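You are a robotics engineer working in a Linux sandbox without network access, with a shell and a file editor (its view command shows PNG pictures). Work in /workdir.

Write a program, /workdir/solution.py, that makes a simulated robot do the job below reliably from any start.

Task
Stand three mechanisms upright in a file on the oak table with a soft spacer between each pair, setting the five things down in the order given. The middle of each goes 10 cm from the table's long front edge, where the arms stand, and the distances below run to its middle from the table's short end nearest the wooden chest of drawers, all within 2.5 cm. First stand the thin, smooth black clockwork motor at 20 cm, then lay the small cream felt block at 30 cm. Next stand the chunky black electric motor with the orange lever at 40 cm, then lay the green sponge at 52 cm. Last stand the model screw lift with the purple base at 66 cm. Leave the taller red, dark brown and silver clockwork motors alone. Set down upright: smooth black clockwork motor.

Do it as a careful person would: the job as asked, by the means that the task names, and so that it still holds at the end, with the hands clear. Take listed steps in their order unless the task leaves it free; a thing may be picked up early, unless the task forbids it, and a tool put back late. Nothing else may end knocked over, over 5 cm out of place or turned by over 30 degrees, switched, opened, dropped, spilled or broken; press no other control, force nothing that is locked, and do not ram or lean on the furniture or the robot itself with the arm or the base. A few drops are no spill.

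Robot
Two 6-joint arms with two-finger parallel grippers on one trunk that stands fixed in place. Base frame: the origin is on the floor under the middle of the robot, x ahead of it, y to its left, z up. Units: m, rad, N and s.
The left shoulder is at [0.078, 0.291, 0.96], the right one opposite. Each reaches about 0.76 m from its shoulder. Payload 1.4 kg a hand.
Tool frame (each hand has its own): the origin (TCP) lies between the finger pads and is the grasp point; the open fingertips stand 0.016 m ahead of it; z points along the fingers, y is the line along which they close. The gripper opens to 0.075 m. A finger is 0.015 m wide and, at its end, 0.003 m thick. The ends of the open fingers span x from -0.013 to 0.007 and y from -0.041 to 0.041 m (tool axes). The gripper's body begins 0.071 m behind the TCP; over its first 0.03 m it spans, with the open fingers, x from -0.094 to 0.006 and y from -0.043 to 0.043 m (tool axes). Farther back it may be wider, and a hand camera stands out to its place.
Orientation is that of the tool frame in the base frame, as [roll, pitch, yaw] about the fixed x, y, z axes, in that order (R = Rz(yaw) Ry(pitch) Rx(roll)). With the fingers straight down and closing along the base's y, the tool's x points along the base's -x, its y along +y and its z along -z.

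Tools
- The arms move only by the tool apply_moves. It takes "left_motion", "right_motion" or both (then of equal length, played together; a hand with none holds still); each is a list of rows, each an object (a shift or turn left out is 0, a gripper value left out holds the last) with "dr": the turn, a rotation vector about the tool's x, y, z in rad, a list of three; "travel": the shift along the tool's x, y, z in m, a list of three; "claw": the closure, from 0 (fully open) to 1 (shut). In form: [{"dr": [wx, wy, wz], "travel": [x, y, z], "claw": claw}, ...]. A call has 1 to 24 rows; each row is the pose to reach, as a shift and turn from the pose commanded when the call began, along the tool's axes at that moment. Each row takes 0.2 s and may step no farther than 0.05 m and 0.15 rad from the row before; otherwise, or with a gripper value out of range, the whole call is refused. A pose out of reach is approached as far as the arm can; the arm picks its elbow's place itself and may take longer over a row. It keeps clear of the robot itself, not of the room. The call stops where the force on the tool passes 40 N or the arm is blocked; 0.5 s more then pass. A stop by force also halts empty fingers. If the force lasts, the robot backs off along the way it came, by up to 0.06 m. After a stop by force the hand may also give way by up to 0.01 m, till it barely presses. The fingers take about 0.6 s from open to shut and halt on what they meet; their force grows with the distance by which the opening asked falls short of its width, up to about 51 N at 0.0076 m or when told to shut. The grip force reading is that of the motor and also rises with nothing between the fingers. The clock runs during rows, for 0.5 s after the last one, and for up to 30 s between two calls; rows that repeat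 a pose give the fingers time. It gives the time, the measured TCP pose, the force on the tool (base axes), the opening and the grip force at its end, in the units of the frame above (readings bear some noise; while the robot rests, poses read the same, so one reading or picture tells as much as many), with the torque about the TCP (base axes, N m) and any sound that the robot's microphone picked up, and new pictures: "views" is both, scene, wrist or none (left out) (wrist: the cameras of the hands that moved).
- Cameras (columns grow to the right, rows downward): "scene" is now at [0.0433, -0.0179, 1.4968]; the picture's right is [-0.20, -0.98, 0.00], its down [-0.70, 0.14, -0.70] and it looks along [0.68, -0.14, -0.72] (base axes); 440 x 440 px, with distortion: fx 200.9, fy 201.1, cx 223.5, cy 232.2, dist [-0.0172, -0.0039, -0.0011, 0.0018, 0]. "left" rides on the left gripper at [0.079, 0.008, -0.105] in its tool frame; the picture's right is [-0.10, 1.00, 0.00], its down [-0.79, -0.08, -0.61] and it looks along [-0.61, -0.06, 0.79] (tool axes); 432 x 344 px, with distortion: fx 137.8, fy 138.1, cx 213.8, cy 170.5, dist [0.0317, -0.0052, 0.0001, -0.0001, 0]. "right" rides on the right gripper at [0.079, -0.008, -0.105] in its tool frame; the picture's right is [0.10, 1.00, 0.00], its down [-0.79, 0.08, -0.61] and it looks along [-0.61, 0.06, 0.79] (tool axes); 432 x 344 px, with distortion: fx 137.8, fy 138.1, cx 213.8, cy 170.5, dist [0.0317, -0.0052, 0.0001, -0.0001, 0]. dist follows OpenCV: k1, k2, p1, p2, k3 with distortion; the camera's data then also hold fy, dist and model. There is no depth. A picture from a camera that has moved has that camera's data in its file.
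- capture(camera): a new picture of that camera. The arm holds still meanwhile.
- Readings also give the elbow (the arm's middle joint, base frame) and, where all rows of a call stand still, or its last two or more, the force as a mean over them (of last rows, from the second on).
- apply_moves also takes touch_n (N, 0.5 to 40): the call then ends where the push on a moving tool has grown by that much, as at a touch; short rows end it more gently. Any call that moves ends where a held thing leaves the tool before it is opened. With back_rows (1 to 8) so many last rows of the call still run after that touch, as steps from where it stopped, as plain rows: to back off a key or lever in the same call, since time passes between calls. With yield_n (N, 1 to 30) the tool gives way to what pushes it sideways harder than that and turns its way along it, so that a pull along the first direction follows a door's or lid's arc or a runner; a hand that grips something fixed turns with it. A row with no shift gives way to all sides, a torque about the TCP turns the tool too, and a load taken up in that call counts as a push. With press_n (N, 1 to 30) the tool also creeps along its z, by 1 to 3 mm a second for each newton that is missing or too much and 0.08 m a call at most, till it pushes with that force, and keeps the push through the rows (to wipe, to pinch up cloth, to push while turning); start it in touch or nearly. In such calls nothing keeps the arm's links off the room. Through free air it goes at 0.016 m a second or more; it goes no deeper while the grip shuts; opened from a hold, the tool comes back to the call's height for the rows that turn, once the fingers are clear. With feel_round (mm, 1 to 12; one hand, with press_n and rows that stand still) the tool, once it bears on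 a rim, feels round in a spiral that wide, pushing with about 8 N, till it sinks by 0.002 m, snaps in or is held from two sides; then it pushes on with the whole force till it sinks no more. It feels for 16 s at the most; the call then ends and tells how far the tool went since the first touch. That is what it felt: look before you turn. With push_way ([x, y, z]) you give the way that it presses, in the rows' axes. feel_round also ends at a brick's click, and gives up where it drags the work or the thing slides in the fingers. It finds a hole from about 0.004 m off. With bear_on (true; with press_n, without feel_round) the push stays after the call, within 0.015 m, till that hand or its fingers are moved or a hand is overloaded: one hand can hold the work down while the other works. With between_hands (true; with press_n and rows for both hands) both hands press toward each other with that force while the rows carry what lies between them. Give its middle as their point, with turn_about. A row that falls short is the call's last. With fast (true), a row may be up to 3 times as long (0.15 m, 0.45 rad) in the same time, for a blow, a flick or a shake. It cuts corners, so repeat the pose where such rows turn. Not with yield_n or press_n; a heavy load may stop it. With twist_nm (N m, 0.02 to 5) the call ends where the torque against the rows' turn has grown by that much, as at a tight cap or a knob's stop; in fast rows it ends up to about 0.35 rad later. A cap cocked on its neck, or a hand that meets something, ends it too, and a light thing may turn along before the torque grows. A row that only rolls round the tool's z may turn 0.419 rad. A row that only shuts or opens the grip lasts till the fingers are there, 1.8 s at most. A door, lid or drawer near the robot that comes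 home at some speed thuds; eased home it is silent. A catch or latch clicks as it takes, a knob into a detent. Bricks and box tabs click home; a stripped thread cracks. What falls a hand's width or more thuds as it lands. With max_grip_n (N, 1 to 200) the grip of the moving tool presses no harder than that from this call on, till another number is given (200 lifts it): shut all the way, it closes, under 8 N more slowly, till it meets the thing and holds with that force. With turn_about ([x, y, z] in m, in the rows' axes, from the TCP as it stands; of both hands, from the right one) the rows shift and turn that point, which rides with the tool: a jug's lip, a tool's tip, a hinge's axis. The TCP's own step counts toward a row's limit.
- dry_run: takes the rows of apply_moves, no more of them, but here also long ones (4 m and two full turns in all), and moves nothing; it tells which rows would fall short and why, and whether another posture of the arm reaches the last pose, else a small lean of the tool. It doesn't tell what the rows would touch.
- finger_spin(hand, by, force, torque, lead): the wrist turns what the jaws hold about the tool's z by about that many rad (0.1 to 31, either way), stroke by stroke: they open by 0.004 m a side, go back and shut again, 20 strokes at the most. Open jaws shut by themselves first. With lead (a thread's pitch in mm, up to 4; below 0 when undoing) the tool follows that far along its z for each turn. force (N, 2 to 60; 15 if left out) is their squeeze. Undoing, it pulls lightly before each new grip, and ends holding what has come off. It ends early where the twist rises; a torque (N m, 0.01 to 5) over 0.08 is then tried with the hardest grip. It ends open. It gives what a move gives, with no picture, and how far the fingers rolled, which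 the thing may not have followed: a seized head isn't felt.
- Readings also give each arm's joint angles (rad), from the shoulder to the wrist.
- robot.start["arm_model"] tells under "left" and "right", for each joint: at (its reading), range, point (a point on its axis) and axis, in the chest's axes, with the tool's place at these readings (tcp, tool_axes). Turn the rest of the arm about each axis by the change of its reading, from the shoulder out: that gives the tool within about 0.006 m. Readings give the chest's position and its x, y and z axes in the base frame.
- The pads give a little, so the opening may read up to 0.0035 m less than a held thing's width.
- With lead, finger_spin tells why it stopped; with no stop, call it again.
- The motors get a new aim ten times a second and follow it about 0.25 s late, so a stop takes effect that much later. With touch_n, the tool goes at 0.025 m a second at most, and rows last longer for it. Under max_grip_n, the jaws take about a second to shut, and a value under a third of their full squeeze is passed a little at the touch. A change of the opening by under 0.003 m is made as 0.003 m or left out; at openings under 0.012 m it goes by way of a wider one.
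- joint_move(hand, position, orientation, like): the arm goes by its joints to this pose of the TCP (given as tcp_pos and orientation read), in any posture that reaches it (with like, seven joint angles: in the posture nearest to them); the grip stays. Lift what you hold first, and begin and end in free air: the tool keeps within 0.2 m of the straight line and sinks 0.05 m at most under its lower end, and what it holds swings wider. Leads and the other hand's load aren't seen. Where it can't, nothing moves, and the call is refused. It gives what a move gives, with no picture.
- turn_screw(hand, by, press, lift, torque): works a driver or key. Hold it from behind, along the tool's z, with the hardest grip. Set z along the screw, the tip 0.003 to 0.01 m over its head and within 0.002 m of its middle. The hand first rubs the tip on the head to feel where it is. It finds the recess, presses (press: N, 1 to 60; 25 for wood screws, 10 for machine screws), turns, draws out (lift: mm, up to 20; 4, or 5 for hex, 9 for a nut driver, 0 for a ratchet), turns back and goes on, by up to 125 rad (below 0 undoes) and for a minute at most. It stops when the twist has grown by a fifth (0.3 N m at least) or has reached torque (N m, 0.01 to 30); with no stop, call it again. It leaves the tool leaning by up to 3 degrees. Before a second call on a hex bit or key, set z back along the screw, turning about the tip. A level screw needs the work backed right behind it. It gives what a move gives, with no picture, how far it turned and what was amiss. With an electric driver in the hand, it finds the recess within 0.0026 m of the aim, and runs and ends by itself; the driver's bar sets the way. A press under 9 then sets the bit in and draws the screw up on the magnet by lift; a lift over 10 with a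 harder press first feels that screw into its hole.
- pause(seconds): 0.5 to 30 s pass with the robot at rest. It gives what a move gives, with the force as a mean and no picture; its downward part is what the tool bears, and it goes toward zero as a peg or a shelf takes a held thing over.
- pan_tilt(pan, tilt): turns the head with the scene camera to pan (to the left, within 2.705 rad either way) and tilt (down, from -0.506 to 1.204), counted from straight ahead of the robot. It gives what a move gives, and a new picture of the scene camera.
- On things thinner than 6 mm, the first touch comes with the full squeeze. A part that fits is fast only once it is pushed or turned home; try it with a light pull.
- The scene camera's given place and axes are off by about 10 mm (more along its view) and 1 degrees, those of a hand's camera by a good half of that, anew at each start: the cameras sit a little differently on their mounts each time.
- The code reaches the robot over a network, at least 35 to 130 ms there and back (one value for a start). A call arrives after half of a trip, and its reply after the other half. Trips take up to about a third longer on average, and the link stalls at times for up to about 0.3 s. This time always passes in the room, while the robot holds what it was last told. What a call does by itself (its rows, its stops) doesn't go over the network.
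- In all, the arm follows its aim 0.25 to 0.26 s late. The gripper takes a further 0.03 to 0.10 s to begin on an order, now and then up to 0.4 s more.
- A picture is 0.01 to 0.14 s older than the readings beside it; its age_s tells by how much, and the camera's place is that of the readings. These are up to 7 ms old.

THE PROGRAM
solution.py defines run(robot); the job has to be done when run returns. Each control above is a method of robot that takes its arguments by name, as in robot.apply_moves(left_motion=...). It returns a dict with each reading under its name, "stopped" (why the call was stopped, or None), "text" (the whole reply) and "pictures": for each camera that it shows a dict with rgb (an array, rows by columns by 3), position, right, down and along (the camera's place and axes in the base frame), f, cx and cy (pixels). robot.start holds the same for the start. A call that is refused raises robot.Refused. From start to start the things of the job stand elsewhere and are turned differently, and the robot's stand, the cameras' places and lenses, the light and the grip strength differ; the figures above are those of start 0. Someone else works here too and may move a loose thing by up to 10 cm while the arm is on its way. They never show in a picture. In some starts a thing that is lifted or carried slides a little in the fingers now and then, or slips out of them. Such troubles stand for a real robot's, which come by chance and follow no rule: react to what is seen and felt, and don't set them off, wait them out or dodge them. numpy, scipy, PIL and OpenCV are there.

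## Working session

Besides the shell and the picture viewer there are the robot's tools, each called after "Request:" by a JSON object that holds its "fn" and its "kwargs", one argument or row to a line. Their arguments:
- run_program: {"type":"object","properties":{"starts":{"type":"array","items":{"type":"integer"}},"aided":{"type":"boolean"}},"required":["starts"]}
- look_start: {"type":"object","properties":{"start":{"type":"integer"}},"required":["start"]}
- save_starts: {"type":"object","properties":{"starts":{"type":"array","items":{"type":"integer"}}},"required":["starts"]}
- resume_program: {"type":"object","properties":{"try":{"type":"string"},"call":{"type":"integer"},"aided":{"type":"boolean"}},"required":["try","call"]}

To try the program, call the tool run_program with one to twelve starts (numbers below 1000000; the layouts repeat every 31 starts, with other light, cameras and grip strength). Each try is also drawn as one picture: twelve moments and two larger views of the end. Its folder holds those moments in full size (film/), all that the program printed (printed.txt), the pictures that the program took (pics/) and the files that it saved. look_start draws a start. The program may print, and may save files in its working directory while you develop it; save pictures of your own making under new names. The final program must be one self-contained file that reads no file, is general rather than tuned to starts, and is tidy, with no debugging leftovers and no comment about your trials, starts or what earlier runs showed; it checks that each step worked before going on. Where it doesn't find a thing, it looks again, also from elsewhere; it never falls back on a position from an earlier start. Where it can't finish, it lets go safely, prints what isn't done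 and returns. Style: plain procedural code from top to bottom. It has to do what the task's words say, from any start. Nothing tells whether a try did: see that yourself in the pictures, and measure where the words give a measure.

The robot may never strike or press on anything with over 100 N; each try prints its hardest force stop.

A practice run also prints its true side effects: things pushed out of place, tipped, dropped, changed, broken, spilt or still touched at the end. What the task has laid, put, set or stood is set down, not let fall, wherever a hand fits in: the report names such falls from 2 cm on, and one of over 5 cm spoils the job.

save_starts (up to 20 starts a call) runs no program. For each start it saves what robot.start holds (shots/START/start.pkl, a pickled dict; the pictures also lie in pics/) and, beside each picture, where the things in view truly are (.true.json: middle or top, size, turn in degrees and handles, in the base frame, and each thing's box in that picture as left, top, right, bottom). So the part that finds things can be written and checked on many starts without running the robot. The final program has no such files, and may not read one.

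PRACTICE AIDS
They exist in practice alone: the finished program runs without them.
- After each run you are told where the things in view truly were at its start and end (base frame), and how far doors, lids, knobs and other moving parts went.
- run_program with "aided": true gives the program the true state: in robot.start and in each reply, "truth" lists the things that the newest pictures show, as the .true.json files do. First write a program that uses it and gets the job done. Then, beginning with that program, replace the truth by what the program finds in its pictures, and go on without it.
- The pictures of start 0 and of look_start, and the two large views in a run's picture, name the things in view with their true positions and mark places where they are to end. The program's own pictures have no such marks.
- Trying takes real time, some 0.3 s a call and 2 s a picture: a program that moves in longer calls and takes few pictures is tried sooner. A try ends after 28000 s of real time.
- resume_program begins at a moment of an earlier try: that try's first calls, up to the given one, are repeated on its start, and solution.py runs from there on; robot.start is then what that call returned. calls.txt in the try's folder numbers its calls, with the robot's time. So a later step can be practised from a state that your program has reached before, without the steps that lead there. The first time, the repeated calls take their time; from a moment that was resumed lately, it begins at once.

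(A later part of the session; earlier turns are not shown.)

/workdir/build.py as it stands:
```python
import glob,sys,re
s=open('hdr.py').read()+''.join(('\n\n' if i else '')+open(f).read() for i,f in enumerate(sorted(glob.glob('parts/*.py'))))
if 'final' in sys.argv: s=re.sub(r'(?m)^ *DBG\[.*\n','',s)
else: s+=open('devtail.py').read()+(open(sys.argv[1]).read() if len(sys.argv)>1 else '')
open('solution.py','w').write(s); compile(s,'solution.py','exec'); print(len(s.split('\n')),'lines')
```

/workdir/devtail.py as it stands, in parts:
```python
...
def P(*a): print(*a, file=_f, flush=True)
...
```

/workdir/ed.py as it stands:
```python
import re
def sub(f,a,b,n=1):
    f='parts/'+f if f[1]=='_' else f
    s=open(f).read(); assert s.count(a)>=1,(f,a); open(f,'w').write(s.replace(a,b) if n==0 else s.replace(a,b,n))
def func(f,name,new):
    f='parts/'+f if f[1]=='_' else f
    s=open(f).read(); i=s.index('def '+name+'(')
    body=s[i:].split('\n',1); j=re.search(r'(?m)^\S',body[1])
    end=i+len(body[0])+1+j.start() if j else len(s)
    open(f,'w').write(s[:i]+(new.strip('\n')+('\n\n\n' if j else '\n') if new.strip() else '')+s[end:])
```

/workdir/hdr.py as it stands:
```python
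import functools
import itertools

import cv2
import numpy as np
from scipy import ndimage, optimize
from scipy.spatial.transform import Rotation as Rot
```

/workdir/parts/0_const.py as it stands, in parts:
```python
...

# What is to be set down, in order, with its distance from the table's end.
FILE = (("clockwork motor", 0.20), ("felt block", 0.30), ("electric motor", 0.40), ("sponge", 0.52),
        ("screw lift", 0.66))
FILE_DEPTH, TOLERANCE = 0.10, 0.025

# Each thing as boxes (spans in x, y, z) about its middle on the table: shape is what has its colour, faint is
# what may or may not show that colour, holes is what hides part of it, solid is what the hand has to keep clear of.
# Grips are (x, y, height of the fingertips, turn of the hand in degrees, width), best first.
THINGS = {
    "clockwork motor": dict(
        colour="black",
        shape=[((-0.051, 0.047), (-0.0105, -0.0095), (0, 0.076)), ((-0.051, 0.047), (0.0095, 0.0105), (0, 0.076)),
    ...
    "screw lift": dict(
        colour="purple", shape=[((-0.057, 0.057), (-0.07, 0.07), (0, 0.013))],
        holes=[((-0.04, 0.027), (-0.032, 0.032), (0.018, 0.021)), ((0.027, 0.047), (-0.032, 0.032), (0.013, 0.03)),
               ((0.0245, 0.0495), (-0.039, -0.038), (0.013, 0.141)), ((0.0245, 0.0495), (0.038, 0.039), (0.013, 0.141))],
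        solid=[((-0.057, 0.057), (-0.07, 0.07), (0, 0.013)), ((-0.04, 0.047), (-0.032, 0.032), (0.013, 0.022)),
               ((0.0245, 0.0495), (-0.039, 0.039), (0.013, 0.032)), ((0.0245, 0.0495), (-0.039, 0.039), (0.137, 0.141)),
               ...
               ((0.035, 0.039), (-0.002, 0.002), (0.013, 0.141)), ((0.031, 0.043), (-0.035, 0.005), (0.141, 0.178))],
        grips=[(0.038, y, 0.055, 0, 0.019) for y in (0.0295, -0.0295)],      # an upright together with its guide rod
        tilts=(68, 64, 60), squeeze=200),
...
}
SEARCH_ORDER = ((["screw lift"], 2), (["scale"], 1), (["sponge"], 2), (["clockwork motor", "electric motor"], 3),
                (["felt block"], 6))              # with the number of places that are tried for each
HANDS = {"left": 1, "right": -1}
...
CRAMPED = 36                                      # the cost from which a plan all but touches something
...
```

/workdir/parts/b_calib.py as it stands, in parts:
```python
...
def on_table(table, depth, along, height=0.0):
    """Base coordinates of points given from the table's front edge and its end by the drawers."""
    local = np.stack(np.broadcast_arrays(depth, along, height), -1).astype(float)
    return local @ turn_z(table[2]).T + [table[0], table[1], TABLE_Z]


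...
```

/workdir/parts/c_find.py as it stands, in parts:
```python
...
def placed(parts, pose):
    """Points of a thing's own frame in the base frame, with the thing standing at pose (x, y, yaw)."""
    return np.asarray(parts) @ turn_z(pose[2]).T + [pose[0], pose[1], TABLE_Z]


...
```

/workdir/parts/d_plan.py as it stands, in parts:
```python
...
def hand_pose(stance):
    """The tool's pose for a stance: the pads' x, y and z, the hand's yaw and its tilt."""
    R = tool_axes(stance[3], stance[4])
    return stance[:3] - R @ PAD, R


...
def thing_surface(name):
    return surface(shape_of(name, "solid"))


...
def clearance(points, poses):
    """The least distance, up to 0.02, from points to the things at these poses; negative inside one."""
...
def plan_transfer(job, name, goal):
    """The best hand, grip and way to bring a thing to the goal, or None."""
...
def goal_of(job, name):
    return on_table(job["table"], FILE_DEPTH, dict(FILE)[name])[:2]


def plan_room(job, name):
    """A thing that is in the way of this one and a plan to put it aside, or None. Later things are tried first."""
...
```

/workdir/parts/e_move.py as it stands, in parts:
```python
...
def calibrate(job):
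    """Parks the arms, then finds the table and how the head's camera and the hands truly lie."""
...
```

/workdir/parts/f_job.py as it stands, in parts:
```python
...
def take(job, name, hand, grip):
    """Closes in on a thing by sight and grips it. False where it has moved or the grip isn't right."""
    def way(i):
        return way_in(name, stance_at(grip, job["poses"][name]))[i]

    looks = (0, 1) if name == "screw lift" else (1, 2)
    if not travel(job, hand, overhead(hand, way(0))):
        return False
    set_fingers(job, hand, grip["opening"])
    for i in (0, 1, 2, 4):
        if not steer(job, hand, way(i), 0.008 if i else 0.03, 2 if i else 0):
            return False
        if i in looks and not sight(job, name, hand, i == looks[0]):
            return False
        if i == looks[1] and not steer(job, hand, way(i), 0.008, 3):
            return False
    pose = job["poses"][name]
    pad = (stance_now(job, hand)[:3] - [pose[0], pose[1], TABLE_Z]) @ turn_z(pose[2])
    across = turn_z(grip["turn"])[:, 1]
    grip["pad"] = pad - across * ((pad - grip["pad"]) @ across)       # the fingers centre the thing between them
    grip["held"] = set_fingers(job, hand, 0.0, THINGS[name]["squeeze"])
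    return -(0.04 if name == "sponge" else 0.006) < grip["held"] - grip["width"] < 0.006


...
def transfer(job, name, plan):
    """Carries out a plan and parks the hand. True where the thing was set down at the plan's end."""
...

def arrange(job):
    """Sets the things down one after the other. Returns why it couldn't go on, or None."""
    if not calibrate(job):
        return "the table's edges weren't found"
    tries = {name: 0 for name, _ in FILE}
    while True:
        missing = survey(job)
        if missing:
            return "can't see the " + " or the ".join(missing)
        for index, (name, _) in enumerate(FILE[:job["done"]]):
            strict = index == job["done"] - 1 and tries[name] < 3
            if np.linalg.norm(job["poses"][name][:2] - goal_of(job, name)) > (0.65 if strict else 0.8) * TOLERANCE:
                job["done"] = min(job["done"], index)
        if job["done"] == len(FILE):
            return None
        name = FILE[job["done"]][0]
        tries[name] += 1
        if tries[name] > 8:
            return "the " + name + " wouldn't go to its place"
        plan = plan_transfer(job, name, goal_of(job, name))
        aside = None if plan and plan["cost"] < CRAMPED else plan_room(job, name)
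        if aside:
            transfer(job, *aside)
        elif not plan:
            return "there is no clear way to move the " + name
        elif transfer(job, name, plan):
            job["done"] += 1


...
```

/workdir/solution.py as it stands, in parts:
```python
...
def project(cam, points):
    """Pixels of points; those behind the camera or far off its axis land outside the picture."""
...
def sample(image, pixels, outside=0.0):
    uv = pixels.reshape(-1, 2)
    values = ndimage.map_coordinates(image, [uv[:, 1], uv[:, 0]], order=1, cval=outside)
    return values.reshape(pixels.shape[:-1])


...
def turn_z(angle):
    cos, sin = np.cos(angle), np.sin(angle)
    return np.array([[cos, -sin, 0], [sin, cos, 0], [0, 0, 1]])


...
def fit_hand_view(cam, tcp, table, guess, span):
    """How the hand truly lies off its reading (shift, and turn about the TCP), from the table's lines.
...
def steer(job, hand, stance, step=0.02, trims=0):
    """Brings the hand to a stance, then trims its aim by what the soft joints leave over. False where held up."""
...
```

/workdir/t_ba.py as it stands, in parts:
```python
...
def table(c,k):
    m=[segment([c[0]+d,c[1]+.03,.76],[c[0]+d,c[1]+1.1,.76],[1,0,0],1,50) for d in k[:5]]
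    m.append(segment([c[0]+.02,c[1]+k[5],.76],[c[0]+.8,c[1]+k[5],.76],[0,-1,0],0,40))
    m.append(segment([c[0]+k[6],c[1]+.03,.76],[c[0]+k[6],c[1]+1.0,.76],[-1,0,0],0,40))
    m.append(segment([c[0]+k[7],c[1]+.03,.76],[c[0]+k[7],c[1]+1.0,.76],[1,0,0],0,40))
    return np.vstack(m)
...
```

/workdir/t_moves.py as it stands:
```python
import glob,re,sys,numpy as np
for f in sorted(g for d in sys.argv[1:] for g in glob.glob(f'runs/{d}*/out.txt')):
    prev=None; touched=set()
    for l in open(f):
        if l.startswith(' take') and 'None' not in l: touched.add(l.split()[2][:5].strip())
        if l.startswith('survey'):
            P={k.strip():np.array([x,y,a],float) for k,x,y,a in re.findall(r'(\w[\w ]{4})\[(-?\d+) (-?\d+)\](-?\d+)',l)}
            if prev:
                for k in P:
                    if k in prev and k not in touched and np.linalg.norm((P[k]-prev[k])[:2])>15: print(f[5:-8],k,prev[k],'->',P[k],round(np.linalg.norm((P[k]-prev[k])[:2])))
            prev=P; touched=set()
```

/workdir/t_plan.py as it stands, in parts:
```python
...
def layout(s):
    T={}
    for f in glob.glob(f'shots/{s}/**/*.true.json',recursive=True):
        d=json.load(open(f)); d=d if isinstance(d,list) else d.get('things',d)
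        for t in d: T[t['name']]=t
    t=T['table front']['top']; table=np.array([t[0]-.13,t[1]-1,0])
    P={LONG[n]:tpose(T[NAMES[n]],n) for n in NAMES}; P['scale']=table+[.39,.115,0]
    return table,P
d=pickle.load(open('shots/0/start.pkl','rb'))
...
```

```bash
cd /workdir && cat > t_shift.py <<'E'
# planner when the other person has moved the next thing
from t_plan import *
import multiprocessing as mp
def one(s):
    rng=np.random.default_rng(s); table,P=layout(s); out=[]
    job=dict(arms=d['arm_model'],chest=np.array(d['chest position']),error={h:np.zeros(6) for h in HANDS},table=table,poses=P)
    for name,a in FILE:
        g=on_table(table,.1,a); oth={k:v for k,v in P.items() if k!=name}
        for k in range(int(sys.argv[1]) if name[:2] in sys.argv[2:] else 0):
            while True:
                r,t=rng.uniform(.05,.1),rng.uniform(0,6.283); q=P[name]+[r*np.cos(t),r*np.sin(t),rng.uniform(-.25,.25)]
                if clearance(placed(thing_surface(name),q),oth)>.008 and q[0]-table[0]>.06: break
            j=dict(job,poses={**oth,name:q}); p=plan_transfer(j,name,g); res='ok'
            if not p or p['cost']>=CRAMPED: res='room' if plan_room(j,name) else 'cramped' if p else 'NONE'
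            out.append((name,res,s,q,q[:2]-table[:2]))
        P[name]=np.r_[g[:2],0]
    return out
with mp.Pool(2) as p: R=sum(p.map(one,range(31),1),[])
import collections
print(collections.Counter((r[0][:5],r[1]) for r in R))
for r in R:
    if r[1] in('NONE','cramped'): print(r[0][:5],r[1],r[2],r[3].round(2),r[4].round(2))
E
time timeout 560 python t_shift.py 4 sc sp
```

```text
Counter({('screw', 'ok'): 124, ('spong', 'ok'): 114, ('spong', 'cramped'): 4, ('spong', 'NONE'): 3, ('spong', 'room'): 3})
spong NONE 0 [ 0.78 -0.15  0.11] [0.45 0.3 ]
spong cramped 0 [ 0.72 -0.21  0.02] [0.39 0.24]
spong cramped 1 [ 0.64 -0.12  0.02] [0.36 0.23]
spong cramped 15 [ 0.76 -0.14 -0.24] [0.43 0.26]
spong NONE 28 [ 0.77 -0.13 -0.09] [0.39 0.27]
spong NONE 28 [ 0.8  -0.11  0.23] [0.42 0.29]
spong cramped 28 [ 0.75 -0.09  0.01] [0.37 0.31]
real	3m44.213s
user	6m57.648s
sys	0m0.755s
```

```bash
cd /workdir; time timeout 570 python t_shift.py 8 fe
```

```text
Counter({('felt ', 'ok'): 233, ('felt ', 'room'): 15})
real	2m5.485s
user	3m43.316s
sys	0m0.927s
```

```bash
cd /workdir && sed -i "s/res='room' if plan_room(j,name) else 'cramped' if p else 'NONE'/a=plan_room(j,name); res=('room '+a[0][:5]+(' %.0f'%p['cost'] if p else ' none')) if a else 'cramped' if p else 'NONE'/; s/if r\[1\] in('NONE','cramped')/if r[1]!='ok'/; s/(r\[0\]\[:5\],r\[1\])/(r[0][:5],r[1][:10])/" t_shift.py && time timeout 570 python t_shift.py 20 fe
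```

```text
Counter({('felt ', 'ok'): 578, ('felt ', 'room elect'): 22, ('felt ', 'room spong'): 11, ('felt ', 'room clock'): 8, ('felt ', 'NONE'): 1})
felt  room elect 43 1 [0.58 0.06 0.37] [0.3  0.41]
felt  room spong 45 5 [ 0.59  0.07 -0.06] [0.31 0.42]
felt  room elect 56 5 [ 0.6   0.07 -0.23] [0.32 0.42]
felt  room elect 41 5 [ 0.58  0.05 -0.15] [0.3 0.4]
felt  room elect 52 6 [0.58 0.02 0.18] [0.3  0.42]
felt  room elect none 6 [ 0.62  0.03 -0.15] [0.34 0.43]
felt  room elect 40 6 [ 0.59  0.07 -0.03] [0.31 0.47]
felt  room elect none 6 [ 0.62  0.03 -0.13] [0.34 0.43]
felt  room spong 51 6 [ 0.59 -0.02 -0.05] [0.31 0.38]
felt  room elect 58 6 [0.58 0.05 0.04] [0.3  0.45]
felt  room elect none 6 [ 0.62  0.02 -0.14] [0.34 0.42]
felt  room elect 53 6 [0.6  0.04 0.05] [0.32 0.44]
felt  room elect none 6 [0.62 0.04 0.01] [0.34 0.44]
felt  room elect none 6 [0.59 0.05 0.04] [0.31 0.45]
felt  room elect 49 6 [ 0.59  0.05 -0.03] [0.31 0.45]
felt  room elect none 6 [ 0.59  0.03 -0.09] [0.31 0.43]
felt  room spong 45 11 [ 0.61 -0.04 -1.53] [0.28 0.36]
felt  room elect 38 12 [ 0.64  0.   -0.43] [0.31 0.4 ]
felt  room spong 48 12 [ 0.63  0.01 -0.46] [0.3  0.41]
felt  room elect 40 12 [ 0.66 -0.   -0.49] [0.33 0.4 ]
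felt  room elect 43 12 [ 0.67  0.   -0.41] [0.34 0.4 ]
felt  room spong 44 12 [ 0.63  0.   -0.46] [0.3 0.4]
felt  room elect none 12 [ 0.64  0.03 -0.49] [0.31 0.43]
felt  room clock 48 15 [ 0.58 -0.18 -2.86] [0.25 0.22]
felt  room clock 48 15 [ 0.58 -0.17 -3.11] [0.25 0.23]
felt  room spong 47 16 [ 0.58 -0.    1.65] [0.25 0.4 ]
felt  room clock 49 16 [ 0.55 -0.16  1.7 ] [0.22 0.24]
felt  room clock 49 16 [ 0.55 -0.16  1.78] [0.22 0.24]
felt  room clock 38 20 [ 0.61 -0.21 -1.28] [0.28 0.24]
felt  room clock 50 20 [ 0.55 -0.2  -1.23] [0.22 0.25]
felt  room clock 36 20 [ 0.6  -0.2  -1.02] [0.27 0.25]
felt  room clock 50 20 [ 0.55 -0.2  -1.12] [0.22 0.25]
felt  room elect none 22 [ 0.66 -0.    1.04] [0.28 0.4 ]
felt  NONE 22 [ 0.69 -0.01  1.04] [0.31 0.39]
felt  room spong 37 24 [ 0.53 -0.13  1.01] [0.2  0.32]
felt  room elect none 30 [0.63 0.07 0.21] [0.3  0.42]
felt  room elect 50 30 [0.64 0.07 0.49] [0.31 0.42]
felt  room elect none 30 [0.63 0.08 0.46] [0.3  0.43]
felt  room spong none 30 [0.67 0.   0.24] [0.34 0.35]
felt  room spong none 30 [ 0.66 -0.03  0.03] [0.33 0.32]
felt  room spong none 30 [0.67 0.01 0.29] [0.34 0.36]
felt  room spong 40 30 [0.64 0.06 0.41] [0.31 0.41]
real	5m5.026s
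user	9m32.673s
sys	0m2.161s
```

```bash
cd /workdir && sed -i "s/        if l.startswith(' take') and/        if l.startswith('plan'): last=l[:20]\n        if l.startswith(' take') and/; s/print(f\[5:-8\],k,/print(f[5:-8],last,k,/" t_moves.py && python t_moves.py 013 014 015 016 020 024 | cut -c1-50 && python - <<'E'
from ed import *
func('f_job.py','arrange','''
def arrange(job):
    """Sets the things down one after the other. Returns why it couldn't go on, or None."""
    if not calibrate(job):
        return "the table's edges weren't found"
    tries, aside = {name: 0 for name, _ in FILE}, None
    while True:
        missing = survey(job)
        if missing:
            return "can't see the " + " or the ".join(missing)
        if not aside:         # what was put aside stays there till the thing that it hindered has been moved
            job["done"] = count_in_place(job, tries)
        if job["done"] == len(FILE):
            return None
        name = FILE[job["done"]][0]
        tries[name] += 1
        if tries[name] > 8:
            return "the " + name + " wouldn't go to its place"
        plan = plan_transfer(job, name, goal_of(job, name))
        aside = None if plan and plan["cost"] < CRAMPED else plan_room(job, name)
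        if aside:
            transfer(job, *aside)
        elif not plan:
            return "there is no clear way to move the " + name
        elif transfer(job, name, plan):
            job["done"] += 1
''')
sub('f_job.py','def arrange(job):','''def count_in_place(job, tries):
    """How many of the things set down so far, from the first on, are seen in their places."""
    for index, (name, _) in enumerate(FILE[:job["done"]]):
        strict = index == job["done"] - 1 and tries[name] < 3
        if np.linalg.norm(job["poses"][name][:2] - goal_of(job, name)) > (0.65 if strict else 0.8) * TOLERANCE:
            return index
    return job["done"]


def arrange(job):''')
E
cat > x_room.py <<'E'

_pt = plan_transfer; _n = [0]
def plan_transfer(job, name, goal):
    r = _pt(job, name, goal)
    o = 'clockwork motor' if job['table'][1] > -0.375 else 'electric motor'
    if name == 'felt block' and r and _n[0] == 0 and o in job['poses']:
        _J.setdefault('p', job['poses'][o].copy())
        if np.linalg.norm(job['poses'][o][:2] - _J['p'][:2]) < 0.04: return None
        if job['poses'] is _J['job']['poses']: _n[0] = 1
    return r
_sv = survey
def survey(job):
    _J['job'] = job; return _sv(job)
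E
python build.py x_room.py
```

```text
014_start7 plan felt block 1s c felt [143. 379.  8
014_start8 plan felt block 1s c felt [130. 427.  -
015_start16 plan electric motor  clock [208. 532. 
015_start16 plan electric motor  screw [354. 698. 
015_start16 plan electric motor  clock [326. 467. 
015_start17 plan felt block 0s c felt [180. 385.  
015_start19 plan felt block 1s c felt [125. 432. -
016_start16 plan screw lift 0s c screw [352. 698. 
020_start47 plan felt block 0s c felt [215. 314.  
024_start1003 plan felt block 0s c felt [217. 349.
024_start1010 plan screw lift 0s c screw [344. 656
1176 lines
```

Request:
{"fn": "run_program", "kwargs": {
  "starts": [1012,1008]
}}

```text
start 1012: the program ran to its end; ended at 363 s after 226 calls; force stops 0; side effects: none; picture: runs/025_start1012/film.png
truly, at the start (base frame, m): smooth black clockwork motor middle [0.538, -0.222, 0.798], turned 0.0 degrees; table front top [0.46, 0.55, 0.76], turned -90.0 degrees; hard felt polishing block middle [0.58, -0.127, 0.771], turned -59.0 degrees; electric motor middle [0.535, -0.022, 0.792], turned 0.0 degrees; sponge middle [0.682, -0.08, 0.776]; model screw lift middle [0.61, 0.292, 0.831], turned -90.0 degrees
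truly, at the end (base frame, m): smooth black clockwork motor middle [0.428, -0.249, 0.798], turned 1.0 degrees; table front top [0.46, 0.55, 0.76], turned -90.0 degrees; hard felt polishing block middle [0.432, -0.151, 0.771], turned -89.0 degrees; electric motor middle [0.423, -0.052, 0.792], turned -1.0 degrees; sponge middle [0.435, 0.066, 0.776]; model screw lift middle [0.431, 0.206, 0.831], turned -90.0 degrees
truly, parts that move: lift screw crank turns from 0 (shut) to 2160 (open) degrees: -0 at the start, -0 to 0.1 on the way, 0.1 at the end; lift platform slides from 0 (shut) to 49 (open) mm: -0 at the start, -0 to -0 on the way, 0 at the end; smooth black clockwork motor drive shaft turns from 0 (shut) to 360 (open) degrees: 0 at the start, 0 to 0 on the way, 0 at the end; electric motor shaft turns from 0 (shut) to 360 (open) degrees: 0 at the start, 0 to 0 on the way, -0 at the end; kitchen scale tare button slides from 0 (shut) to 2 (open) mm: -0 at the start, -0 to -0 on the way, -0 at the end; electric motor reversing lever turns from 0 (shut) to 28 (open) degrees: 0 at the start, 0 to 0 on the way, 0 at the end; smooth black motor brake lever turns from 0 (shut) to -22 (open) degrees: 0 at the start, 0 to 0 on the way, 0 at the end; smooth black motor reversing lever turns from 0 (shut) to -20 (open) degrees: 0 at the start, 0 to 0 on the way, 0 at the end
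All five things are in their places.

start 1008: the program ran to its end; ended at 375 s after 238 calls; force stops 0; side effects: none; picture: runs/025_start1008/film.png
truly, at the start (base frame, m): smooth black clockwork motor middle [0.508, -0.19, 0.798], turned 0.0 degrees; table front top [0.46, 0.6, 0.76], turned -90.0 degrees; hard felt polishing block middle [0.544, -0.085, 0.771], turned 89.0 degrees; electric motor middle [0.544, 0.13, 0.792], turned 0.0 degrees; sponge middle [0.634, -0.07, 0.776]; model screw lift middle [0.681, 0.295, 0.831], turned -90.0 degrees; electric motor shaft middle [0.516, 0.117, 0.792], turned to 0.0 degrees (shut 0.0, open 360.0); smooth black clockwork motor drive shaft middle [0.527, -0.19, 0.83], turned to 0.0 degrees (shut 0.0, open 360.0); lift screw crank middle [0.718, 0.281, 0.878], turned to -0.0 degrees (shut 0.0, open 2160.0)
truly, at the end (base frame, m): smooth black clockwork motor middle [0.426, -0.203, 0.798], turned 0.0 degrees; table front top [0.46, 0.6, 0.76], turned -90.0 degrees; hard felt polishing block middle [0.432, -0.103, 0.771], turned 91.0 degrees; electric motor middle [0.432, 0.009, 0.792], turned 0.0 degrees; sponge middle [0.442, 0.113, 0.776]; model screw lift middle [0.436, 0.26, 0.831], turned -92.0 degrees
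truly, parts that move: electric motor shaft turns from 0 (shut) to 360 (open) degrees: 0 at the start, -0.7 to 17.7 on the way, 17.7 at the end; smooth black clockwork motor drive shaft turns from 0 (shut) to 360 (open) degrees: 0 at the start, 0 to 0 on the way, 0 at the end; lift screw crank turns from 0 (shut) to 2160 (open) degrees: -0 at the start, -0 to -0 on the way, -0 at the end; lift platform slides from 0 (shut) to 49 (open) mm: -0 at the start, -0 to -0 on the way, -0 at the end; kitchen scale tare button slides from 0 (shut) to 2 (open) mm: -0 at the start, -0 to -0 on the way, -0 at the end; electric motor reversing lever turns from 0 (shut) to 28 (open) degrees: 0 at the start, 0 to 0 on the way, 0 at the end; smooth black motor brake lever turns from 0 (shut) to -22 (open) degrees: 0 at the start, 0 to 0 on the way, 0 at the end; smooth black motor reversing lever turns from 0 (shut) to -20 (open) degrees: 0 at the start, 0 to 0 on the way, 0 at the end
All five things are in their places.
```

```bash
cd /workdir; for s in 1012 1008; do echo "# $s"; grep -E '^(survey|plan|ROOM| take)|refit elec' runs/025_start$s/out.txt | grep -v 'NONE' | sed -E 's/screw.*(elect.*)/\1/' | cut -c1-150 | sed -n '4,26p'; done
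```

```text
# 1012
survey c49 t76 elect[206 428]-3/0.83 felt [250 324]-59/0.87 
plan felt block 0s cost 6 right pad[0 0 21] turn/tilt[90.0 30.0] open75 h12 stops [('[100 300]', -90)]
plan felt block 0s cost 6 right pad[0 0 21] turn/tilt[90.0 30.0] open75 h12 stops [('[100 300]', -90)]
plan felt block 0s cost 6 right pad[0 0 21] turn/tilt[90.0 30.0] open75 h12 stops [('[100 300]', -90)]
plan felt block 0s cost 6 right pad[0 0 21] turn/tilt[90.0 30.0] open75 h12 stops [('[100 300]', -90)]
plan felt block 0s cost 6 right pad[0 0 21] turn/tilt[90.0 30.0] open75 h12 stops [('[100 300]', -90)]
plan electric motor 1s cost 3 left pad[-19 0 58] turn/tilt[0.0 45.0] open65 h12 stops [('[260 500]', 0)]
ROOM felt block electric motor 2s
  refit electric motor d[3 4][-1.3] match 0.80 shown 1.00 
  refit electric motor d[-1 1][2.5] match 0.85 shown 1.00 
 take c62 electric motor True held 0.0374 pad[-18 0 59]
survey c82 t130 elect[255 503]-0/0.78 felt [250 323]-57/0.86 
plan felt block 0s cost 7 right pad[0 0 21] turn/tilt[90.0 25.0] open75 h12 stops [('[100 300]', -90)]
 take c99 felt block True held 0.0594 pad[-0 -1 20]
survey c118 t186 elect[255 503]-2/0.78 felt [101 299]-89/0.76 
plan electric motor 0s cost 4 left pad[-19 0 58] turn/tilt[0.0 40.0] open65 h12 stops [('[100 400]', 0)]
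  refit electric motor d[0 -0][2.3] match 0.83 shown 1.00 
  refit electric motor d[0 -1][1.4] match 0.82 shown 1.00 
 take c131 electric motor True held 0.0377 pad[-19 0 58]
survey c151 t239 elect[94 399]-8/0.75 felt [102 299]-88/0.77 
plan sponge 1s cost 9 right pad[0 0 26] turn/tilt[0.0 50.0] open75 h12 stops [('[310 520]', 29), ('[100 520]', 0)]
 take c168 sponge True held 0.058 pad[-0 0 26]
survey c193 t307 elect[94 399]-9/0.76 felt [102 299]-88/0.77 
# 1008
survey c46 t69 elect[215 531]0/0.80 felt [216 315]85/0.86 
plan felt block 0s cost 5 right pad[0 0 21] turn/tilt[-90.0 30.0] open75 h12 stops [('[100 300]', 90)]
plan felt block 0s cost 5 right pad[0 0 21] turn/tilt[-90.0 30.0] open75 h12 stops [('[100 300]', 90)]
plan felt block 0s cost 5 right pad[0 0 21] turn/tilt[-90.0 30.0] open75 h12 stops [('[100 300]', 90)]
plan felt block 0s cost 5 right pad[0 0 21] turn/tilt[-90.0 30.0] open75 h12 stops [('[100 300]', 90)]
plan felt block 0s cost 5 right pad[0 0 21] turn/tilt[-90.0 30.0] open75 h12 stops [('[100 300]', 90)]
plan electric motor 0s cost 3 left pad[-19 0 58] turn/tilt[0.0 25.0] open65 h12 stops [('[260 540]', 0)]
ROOM felt block electric motor 1s
  refit electric motor d[0 -6][0.8] match 0.84 shown 1.00 
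  refit electric motor d[1 -3][-0.5] match 0.86 shown 1.00 
 take c61 electric motor False held 0.0452 pad[-21 0 52]
survey c71 t107 elect[215 533]-2/0.81 felt [214 315]86/0.87 
plan felt block 0s cost 4 right pad[0 0 21] turn/tilt[-90.0 30.0] open75 h12 stops [('[100 300]', 90)]
plan felt block 0s cost 4 right pad[0 0 21] turn/tilt[-90.0 30.0] open75 h12 stops [('[100 300]', 90)]
plan felt block 0s cost 4 right pad[0 0 21] turn/tilt[-90.0 30.0] open75 h12 stops [('[100 300]', 90)]
plan felt block 0s cost 4 right pad[0 0 21] turn/tilt[-90.0 30.0] open75 h12 stops [('[100 300]', 90)]
plan felt block 0s cost 4 right pad[0 0 21] turn/tilt[-90.0 30.0] open75 h12 stops [('[100 300]', 90)]
plan electric motor 0s cost 3 left pad[-19 0 58] turn/tilt[0.0 30.0] open65 h12 stops [('[260 540]', 0)]
ROOM felt block electric motor 2s
  refit electric motor d[-0 -0][1.1] match 0.83 shown 1.00 
  refit electric motor d[-0 -1][1.1] match 0.84 shown 1.00 
 take c82 electric motor True held 0.0376 pad[-18 0 59]
survey c102 t154 elect[255 539]-1/0.81 felt [215 315]86/0.84 
```

```bash
cd /workdir && grep -B9 'take c61' runs/025_start1008/out.txt | cut -c1-130; grep -h 'take .* electric motor' runs/02*/out.txt | sed -E 's/.*held (.*) pad\[(.*) .* (.*)\]/\2,\3/' | tr '\n' ' '; echo;  grep -h 'take .* clockwork motor' runs/02[3-5]*/out.txt | sed -E 's/.*held (.*) pad\[(.*) .* (.*)\]/\2,\3/' | tr '\n' ' '
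```

```text
   s49 [526 131 922] miss[-1 -2 -8] trim[0 0 0][0.0 0.0 0.0] rot[0.2 1.1 -0.2] F[ 9 -5  2] w64.8 
   s51 [526 131 882] miss[-0 -0 0] trim[-0 2 -2][0.3 0.1 0.1] rot[-0.1 0.1 -0.1] F[-1 -1  0] w64.8 
  view4 c52 left err[-1 2 -6][2.8 3.9 -1.1] n108 
  refit electric motor d[0 -6][0.8] match 0.84 shown 1.00 
   s54 [526 130 853] miss[1 1 1] trim[-1 1 -6][0.2 0.4 0.3] rot[0.0 -0.4 -0.0] F[-2  1  2] w64.8 
  view5 c55 left err[-0 9 -6][2.9 3.9 -0.7] n95 
  refit electric motor d[1 -3][-0.5] match 0.86 shown 1.00 
   s57 [526 127 853] miss[-2 -0 -2] trim[-2 -1 -6][0.3 0.6 -0.1] rot[0.2 0.2 0.2] F[-4  2  0] w64.8 
   s60 [526 127 818] miss[-2 1 -5] trim[-1 0 -3][0.0 0.2 -0.4] rot[0.3 0.6 0.0] F[ 0  0 -1] w64.8 
 take c61 electric motor False held 0.0452 pad[-21 0 52]
-19,59 -19,61 -18,58 -18,57 -18,58 -18,58 -20,58 -18,59 -18,59 -18,57 -18,59 -18,59 -19,56 -19,56 -22,52 -19,59 -19,57 -19,58 -19,55 -18,58 -18,59 -19,58 -18,59 -18,59 -19,58 -18,60 -19,56 -18,58 -21,52 -18,59 -19,56 -18,59 -19,58 
-27,40 -29,38 -27,41 -26,42 -27,41 -30,38 -27,40 -28,38 -27,42 -26,41 -25,42 -27,41 -27,40 -26,43 -26,42 -25,42 -28,40 -25,42 -27,40 -28,39 
```

```bash
cd /workdir && cat > t_slid.py <<'E'
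# how far above its grip height each thing was let go (a slide in the fingers shows as a large value)
import glob,re,sys
for f in sorted(g for d in sys.argv[1:] for g in glob.glob(f'runs/{d}*/out.txt')):
    L=open(f).read().split('\n'); o=[]
    for i,l in enumerate(L):
        m=re.match(r' take c\d+ (\w+).* True .*pad\[.* (\d+)\]',l)
        if m:
            for k in L[i:i+40]:
                if 'trim[0 0 -4][0.0' in k:
                    z=int(re.search(r'\[-?\d+ -?\d+ (\d+)\]',k)[1])-760-int(m[2])
                    if abs(z)>6: o.append(f'{m[1]} {z}')
                    break
    if o: print(f[5:-8],o)
E
python t_slid.py 016 020 023 024 025; grep -A12 'take .* clockwork' runs/024_start1000/out.txt | cut -c1-130
```

```text
016_start22 ['screw 29']
016_start28 ['sponge 8']
016_start29 ['clockwork 31']
023_start10 ['screw 32']
023_start100 ['screw 17']
024_start1002 ['electric 13']
 take c26 clockwork motor True held 0.0233 pad[-27 0 40]
   s31 [390 -140 812] miss[-0 -0 -0] trim[19 7 17][1.5 -4.6 -0.2] rot[0.1 0.3 0.1] F[ 1  0 -5] w23.3 
   s32 [353 -199 812] miss[3 2 5] trim[19 7 17][1.5 -4.6 -0.2] rot[0.4 -0.6 -0.1] F[ 1  0 -4] w23.3 
   s35 [353 -199 808] miss[-2 -1 -2] trim[15 4 7][0.8 -3.3 -0.0] rot[-0.1 0.2 0.0] F[-2  0 -2] w23.3 
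 carry c35 True w 0.0233
   s36 [353 -199 807] miss[0 0 -4] trim[0 0 -9][0.0 0.0 0.0] rot[0.2 -0.4 0.0] F[-1 -1  5] w23.3 
   s37 [353 -199 803] miss[6 1 -3] trim[0 0 -9][0.0 0.0 0.0] rot[0.2 -1.5 -0.2] F[-2  0  3] w23.3 
   s38 [353 -199 800] miss[6 1 -0] trim[0 0 -9][0.0 0.0 0.0] rot[0.2 -1.8 -0.2] F[-2  0  5] w23.3 
   s39 [359 -198 800] miss[3 0 0] trim[0 0 -4][0.0 0.0 0.0] rot[0.1 -1.3 -0.1] F[-5 -1  3] w23.3 
   s42 [360 -198 920] miss[0 -0 -0] trim[1 1 4][0.3 -0.6 0.2] rot[-0.2 0.1 -0.1] F[ 2 -1 -2] w51.4 
   s43 [360 -198 960] miss[1 -0 -1] trim[1 1 4][0.3 -0.6 0.2] rot[-0.0 0.1 0.1] F[ 0 -1 -3] w51.4 
   s44 [360 -198 1010] miss[2 0 1] trim[1 1 4][0.3 -0.6 0.2] rot[0.2 -0.3 0.2] F[ 0  0 -2] w51.4 
survey c47 t70 screw[377 718]-0/0.69 scale[390 113]-0/0.91 spong[243 321]1/0.95 clock[113 200]-0/0.66 elect[143 537]-0/0.84 felt [
```

```bash
cd /workdir && cat > hdr.py <<'E'
"""Sets three mechanisms and two soft spacers in a file along the front of the oak table.

The table's edges and plank gaps tell where the table is and how the cameras and hands truly lie. The things
are found by colour and outline with the head's camera. Each is then taken by sight, carried low on a planned
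way, set down by feel and looked at again before the next one is taken.
"""
import functools
import itertools

import cv2
import numpy as np
from scipy import ndimage, optimize
from scipy.spatial.transform import Rotation as Rot
E
python - <<'E'
s=open('parts/0_const.py').read()
things=s[s.index('# Each thing as boxes'):s.index('SEARCH_ORDER')]
things=things.replace('''        holes=[((-0.04, 0.027), (-0.032, 0.032), (0.018, 0.021)), ((0.027, 0.047), (-0.032, 0.032), (0.013, 0.03)),
               ((0.0245, 0.0495), (-0.039, -0.038), (0.013, 0.141)), ((0.0245, 0.0495), (0.038, 0.039), (0.013, 0.141))],''','''        holes=[((-0.04, 0.027), (-0.032, 0.032), (0.018, 0.021)), ((0.027, 0.047), (-0.032, 0.032), (0.013, 0.03)),
               ((0.0245, 0.0495), (-0.039, -0.038), (0.013, 0.141)),
               ((0.0245, 0.0495), (0.038, 0.039), (0.013, 0.141))],''').replace('colour="purple", shape=','colour="purple",\n        shape=').replace('''(0.0295, -0.0295)],      # an upright together with its guide rod''','''(0.0295, -0.0295)],      # an upright with its guide rod''').replace('''width), best first.''','''width), best first; tilts are
# the hand's tilts in degrees that may be used, and squeeze is the grip's force limit.''')
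open('parts/0_const.py','w').write('''
# What is to be set down, in order, with its distance from the table's end.
FILE = (("clockwork motor", 0.20), ("felt block", 0.30), ("electric motor", 0.40), ("sponge", 0.52),
        ("screw lift", 0.66))
FILE_DEPTH, TOLERANCE = 0.10, 0.025
MOST_TRIES = 8                                    # for each thing

TABLE_Z, TABLE_DEPTH = 0.76, 0.838
PLANK_GAPS = (0.10, 0.26, 0.42, 0.58, 0.742)      # from the table's front edge

'''+things+'''# The order in which things are looked for, with the number of places that are tried for each.
SEARCH_ORDER = ((["screw lift"], 2), (["scale"], 1), (["sponge"], 2), (["clockwork motor", "electric motor"], 3),
                (["felt block"], 6))

HANDS = {"left": 1, "right": -1}                  # with the side that each is on
SHOULDER = (0.078, 0.291)
STAND_PLATE = (-0.0785, 0.1609, 0.4283, 0.8657)   # back, front, half width, height
HEAD_VIEWS = ((0.0, 1.0), (0.35, 1.1), (-0.35, 0.9))      # pan and tilt

# The gripper in the tool's frame. Finger sections are z, span in x and thickness.
FULL_OPENING = 0.075
PAD = np.array([-0.004, 0.0, 0.004])              # the middle of the pads' contact
FINGER_SECTIONS = ((0.016, (-0.013, 0.007), 0.0035), (-0.015, (-0.031, 0.008), 0.008),
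                   (-0.04, (-0.058, 0.007), 0.021), (-0.06, (-0.092, 0.006), 0.033), (-0.088, (-0.092, 0.006), 0.033))
GRIPPER_BODY = (((-0.094, 0.006), (-0.045, 0.045), (-0.101, -0.068)),
                ((-0.08, -0.008), (-0.036, 0.036), (-0.22, -0.101)))
CAMERA_STALK = ((-0.008, 0.08), (-0.014, 0.014), (-0.119, -0.107))
CAMERA_HEAD = ((0.085, 0.0, -0.113), (0.012, 0.02, 0.012), -0.66)     # middle, half sizes, turn about y

# A hand's stance is its pads' x, y and z, its yaw and its forward tilt.
TRAVEL_Z = 1.01
PARKED = {"left": np.array([0.2, 0.62, TRAVEL_Z, 0.52, 0.2]), "right": np.array([0.15, -0.6, TRAVEL_Z, -0.52, 0.2])}
LIFT_VIEW_TILT = 0.91                             # the tilt with which the hand looks at the screw lift
CARRY_HEIGHTS = (0.012, 0.028, 0.042, 0.06, 0.085, 0.16)
CRAMPED = 36                                      # the cost from which a plan all but touches something
''')
from ed import *
sub('f_job.py','tries[name] > 8','tries[name] > MOST_TRIES')
sub('f_job.py','0.008 if i else 0.03, 2 if i else 0)','0.008 if i else 0.03, min(i + 1, 4) if i else 0)')
sub('f_job.py','''    for i in (0, 1, 2, 4):
        if not steer(job, hand, way(i), 0.008 if i else 0.03, min(i + 1, 4) if i else 0):''','''    for i, step, trims in ((0, 0.03, 0), (1, 0.008, 2), (2, 0.008, 2), (4, 0.008, 4)):
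        if not steer(job, hand, way(i), step, trims):''')
sub('d_plan.py','''    """The tool's pose for a stance: the pads' x, y and z, the hand's yaw and its tilt."""''','''    """The tool's pose in a stance."""''')
E
python build.py final; awk 'length>120{print FILENAME":"FNR": "$0}' parts/*.py; python -m pyflakes solution.py 2>&1 | head
```

```text
1116 lines
parts/c_find.py:38:         shaded = np.min([(b / r - top[2] / top[0] - 0.19) / 0.07, (level - 0.25) / 0.06, (1 - r / top[0]) / 0.05], axis=0)
parts/c_find.py:99:     score = np.max([sample(like, project(cam, places[:, None] + inner @ turn_z(yaw).T)).mean(axis=1) for yaw in yaws], 0)
parts/d_plan.py:117:     return np.r_[shoulder + out * min(1, 0.48 / np.linalg.norm(out)), TRAVEL_Z, stance[3], min(stance[4], np.radians(45))]
parts/e_move.py:61:         job["reply"] = job["robot"].joint_move(hand=hand, position=p.tolist(), like=job["reply"][hand + "_joint angles"],
parts/e_move.py:92:         error, count = max((error, count), fit_hand_view(cam, p, job["table"], job["error"][hand], 6), key=lambda f: f[1])
python3.13: No module named pyflakes
```

```bash
cd /workdir && python - <<'E'
from ed import *
sub('c_find.py','''        shaded = np.min([(b / r - top[2] / top[0] - 0.19) / 0.07, (level - 0.25) / 0.06, (1 - r / top[0]) / 0.05], axis=0)''','''        shaded = np.min([(b / r - top[2] / top[0] - 0.19) / 0.07, (level - 0.25) / 0.06,
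                         (1 - r / top[0]) / 0.05], axis=0)''')
sub('c_find.py','''    score = np.max([sample(like, project(cam, places[:, None] + inner @ turn_z(yaw).T)).mean(axis=1) for yaw in yaws], 0)''','''    score = np.max([sample(like, project(cam, places[:, None] + inner @ turn_z(yaw).T)).mean(axis=1)
                    for yaw in yaws], axis=0)''')
sub('d_plan.py','''    return np.r_[shoulder + out * min(1, 0.48 / np.linalg.norm(out)), TRAVEL_Z, stance[3], min(stance[4], np.radians(45))]''','''    out *= min(1, 0.48 / np.linalg.norm(out))
    return np.r_[shoulder + out, TRAVEL_Z, stance[3], min(stance[4], np.radians(45))]''')
sub('e_move.py','''        job["reply"] = job["robot"].joint_move(hand=hand, position=p.tolist(), like=job["reply"][hand + "_joint angles"],
                                               orientation=Rot.from_matrix(R).as_euler("xyz").tolist())''','''        job["reply"] = job["robot"].joint_move(
            hand=hand, position=p.tolist(), orientation=Rot.from_matrix(R).as_euler("xyz").tolist(),
            like=job["reply"][hand + "_joint angles"])''')
sub('e_move.py','''        error, count = max((error, count), fit_hand_view(cam, p, job["table"], job["error"][hand], 6), key=lambda f: f[1])''','''        wider = fit_hand_view(cam, p, job["table"], job["error"][hand], 6)
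        error, count = wider if wider[1] > count else (error, count)''')
E
python build.py final; awk 'length>120' solution.py; python build.py
```

```text
1121 lines
1183 lines
```

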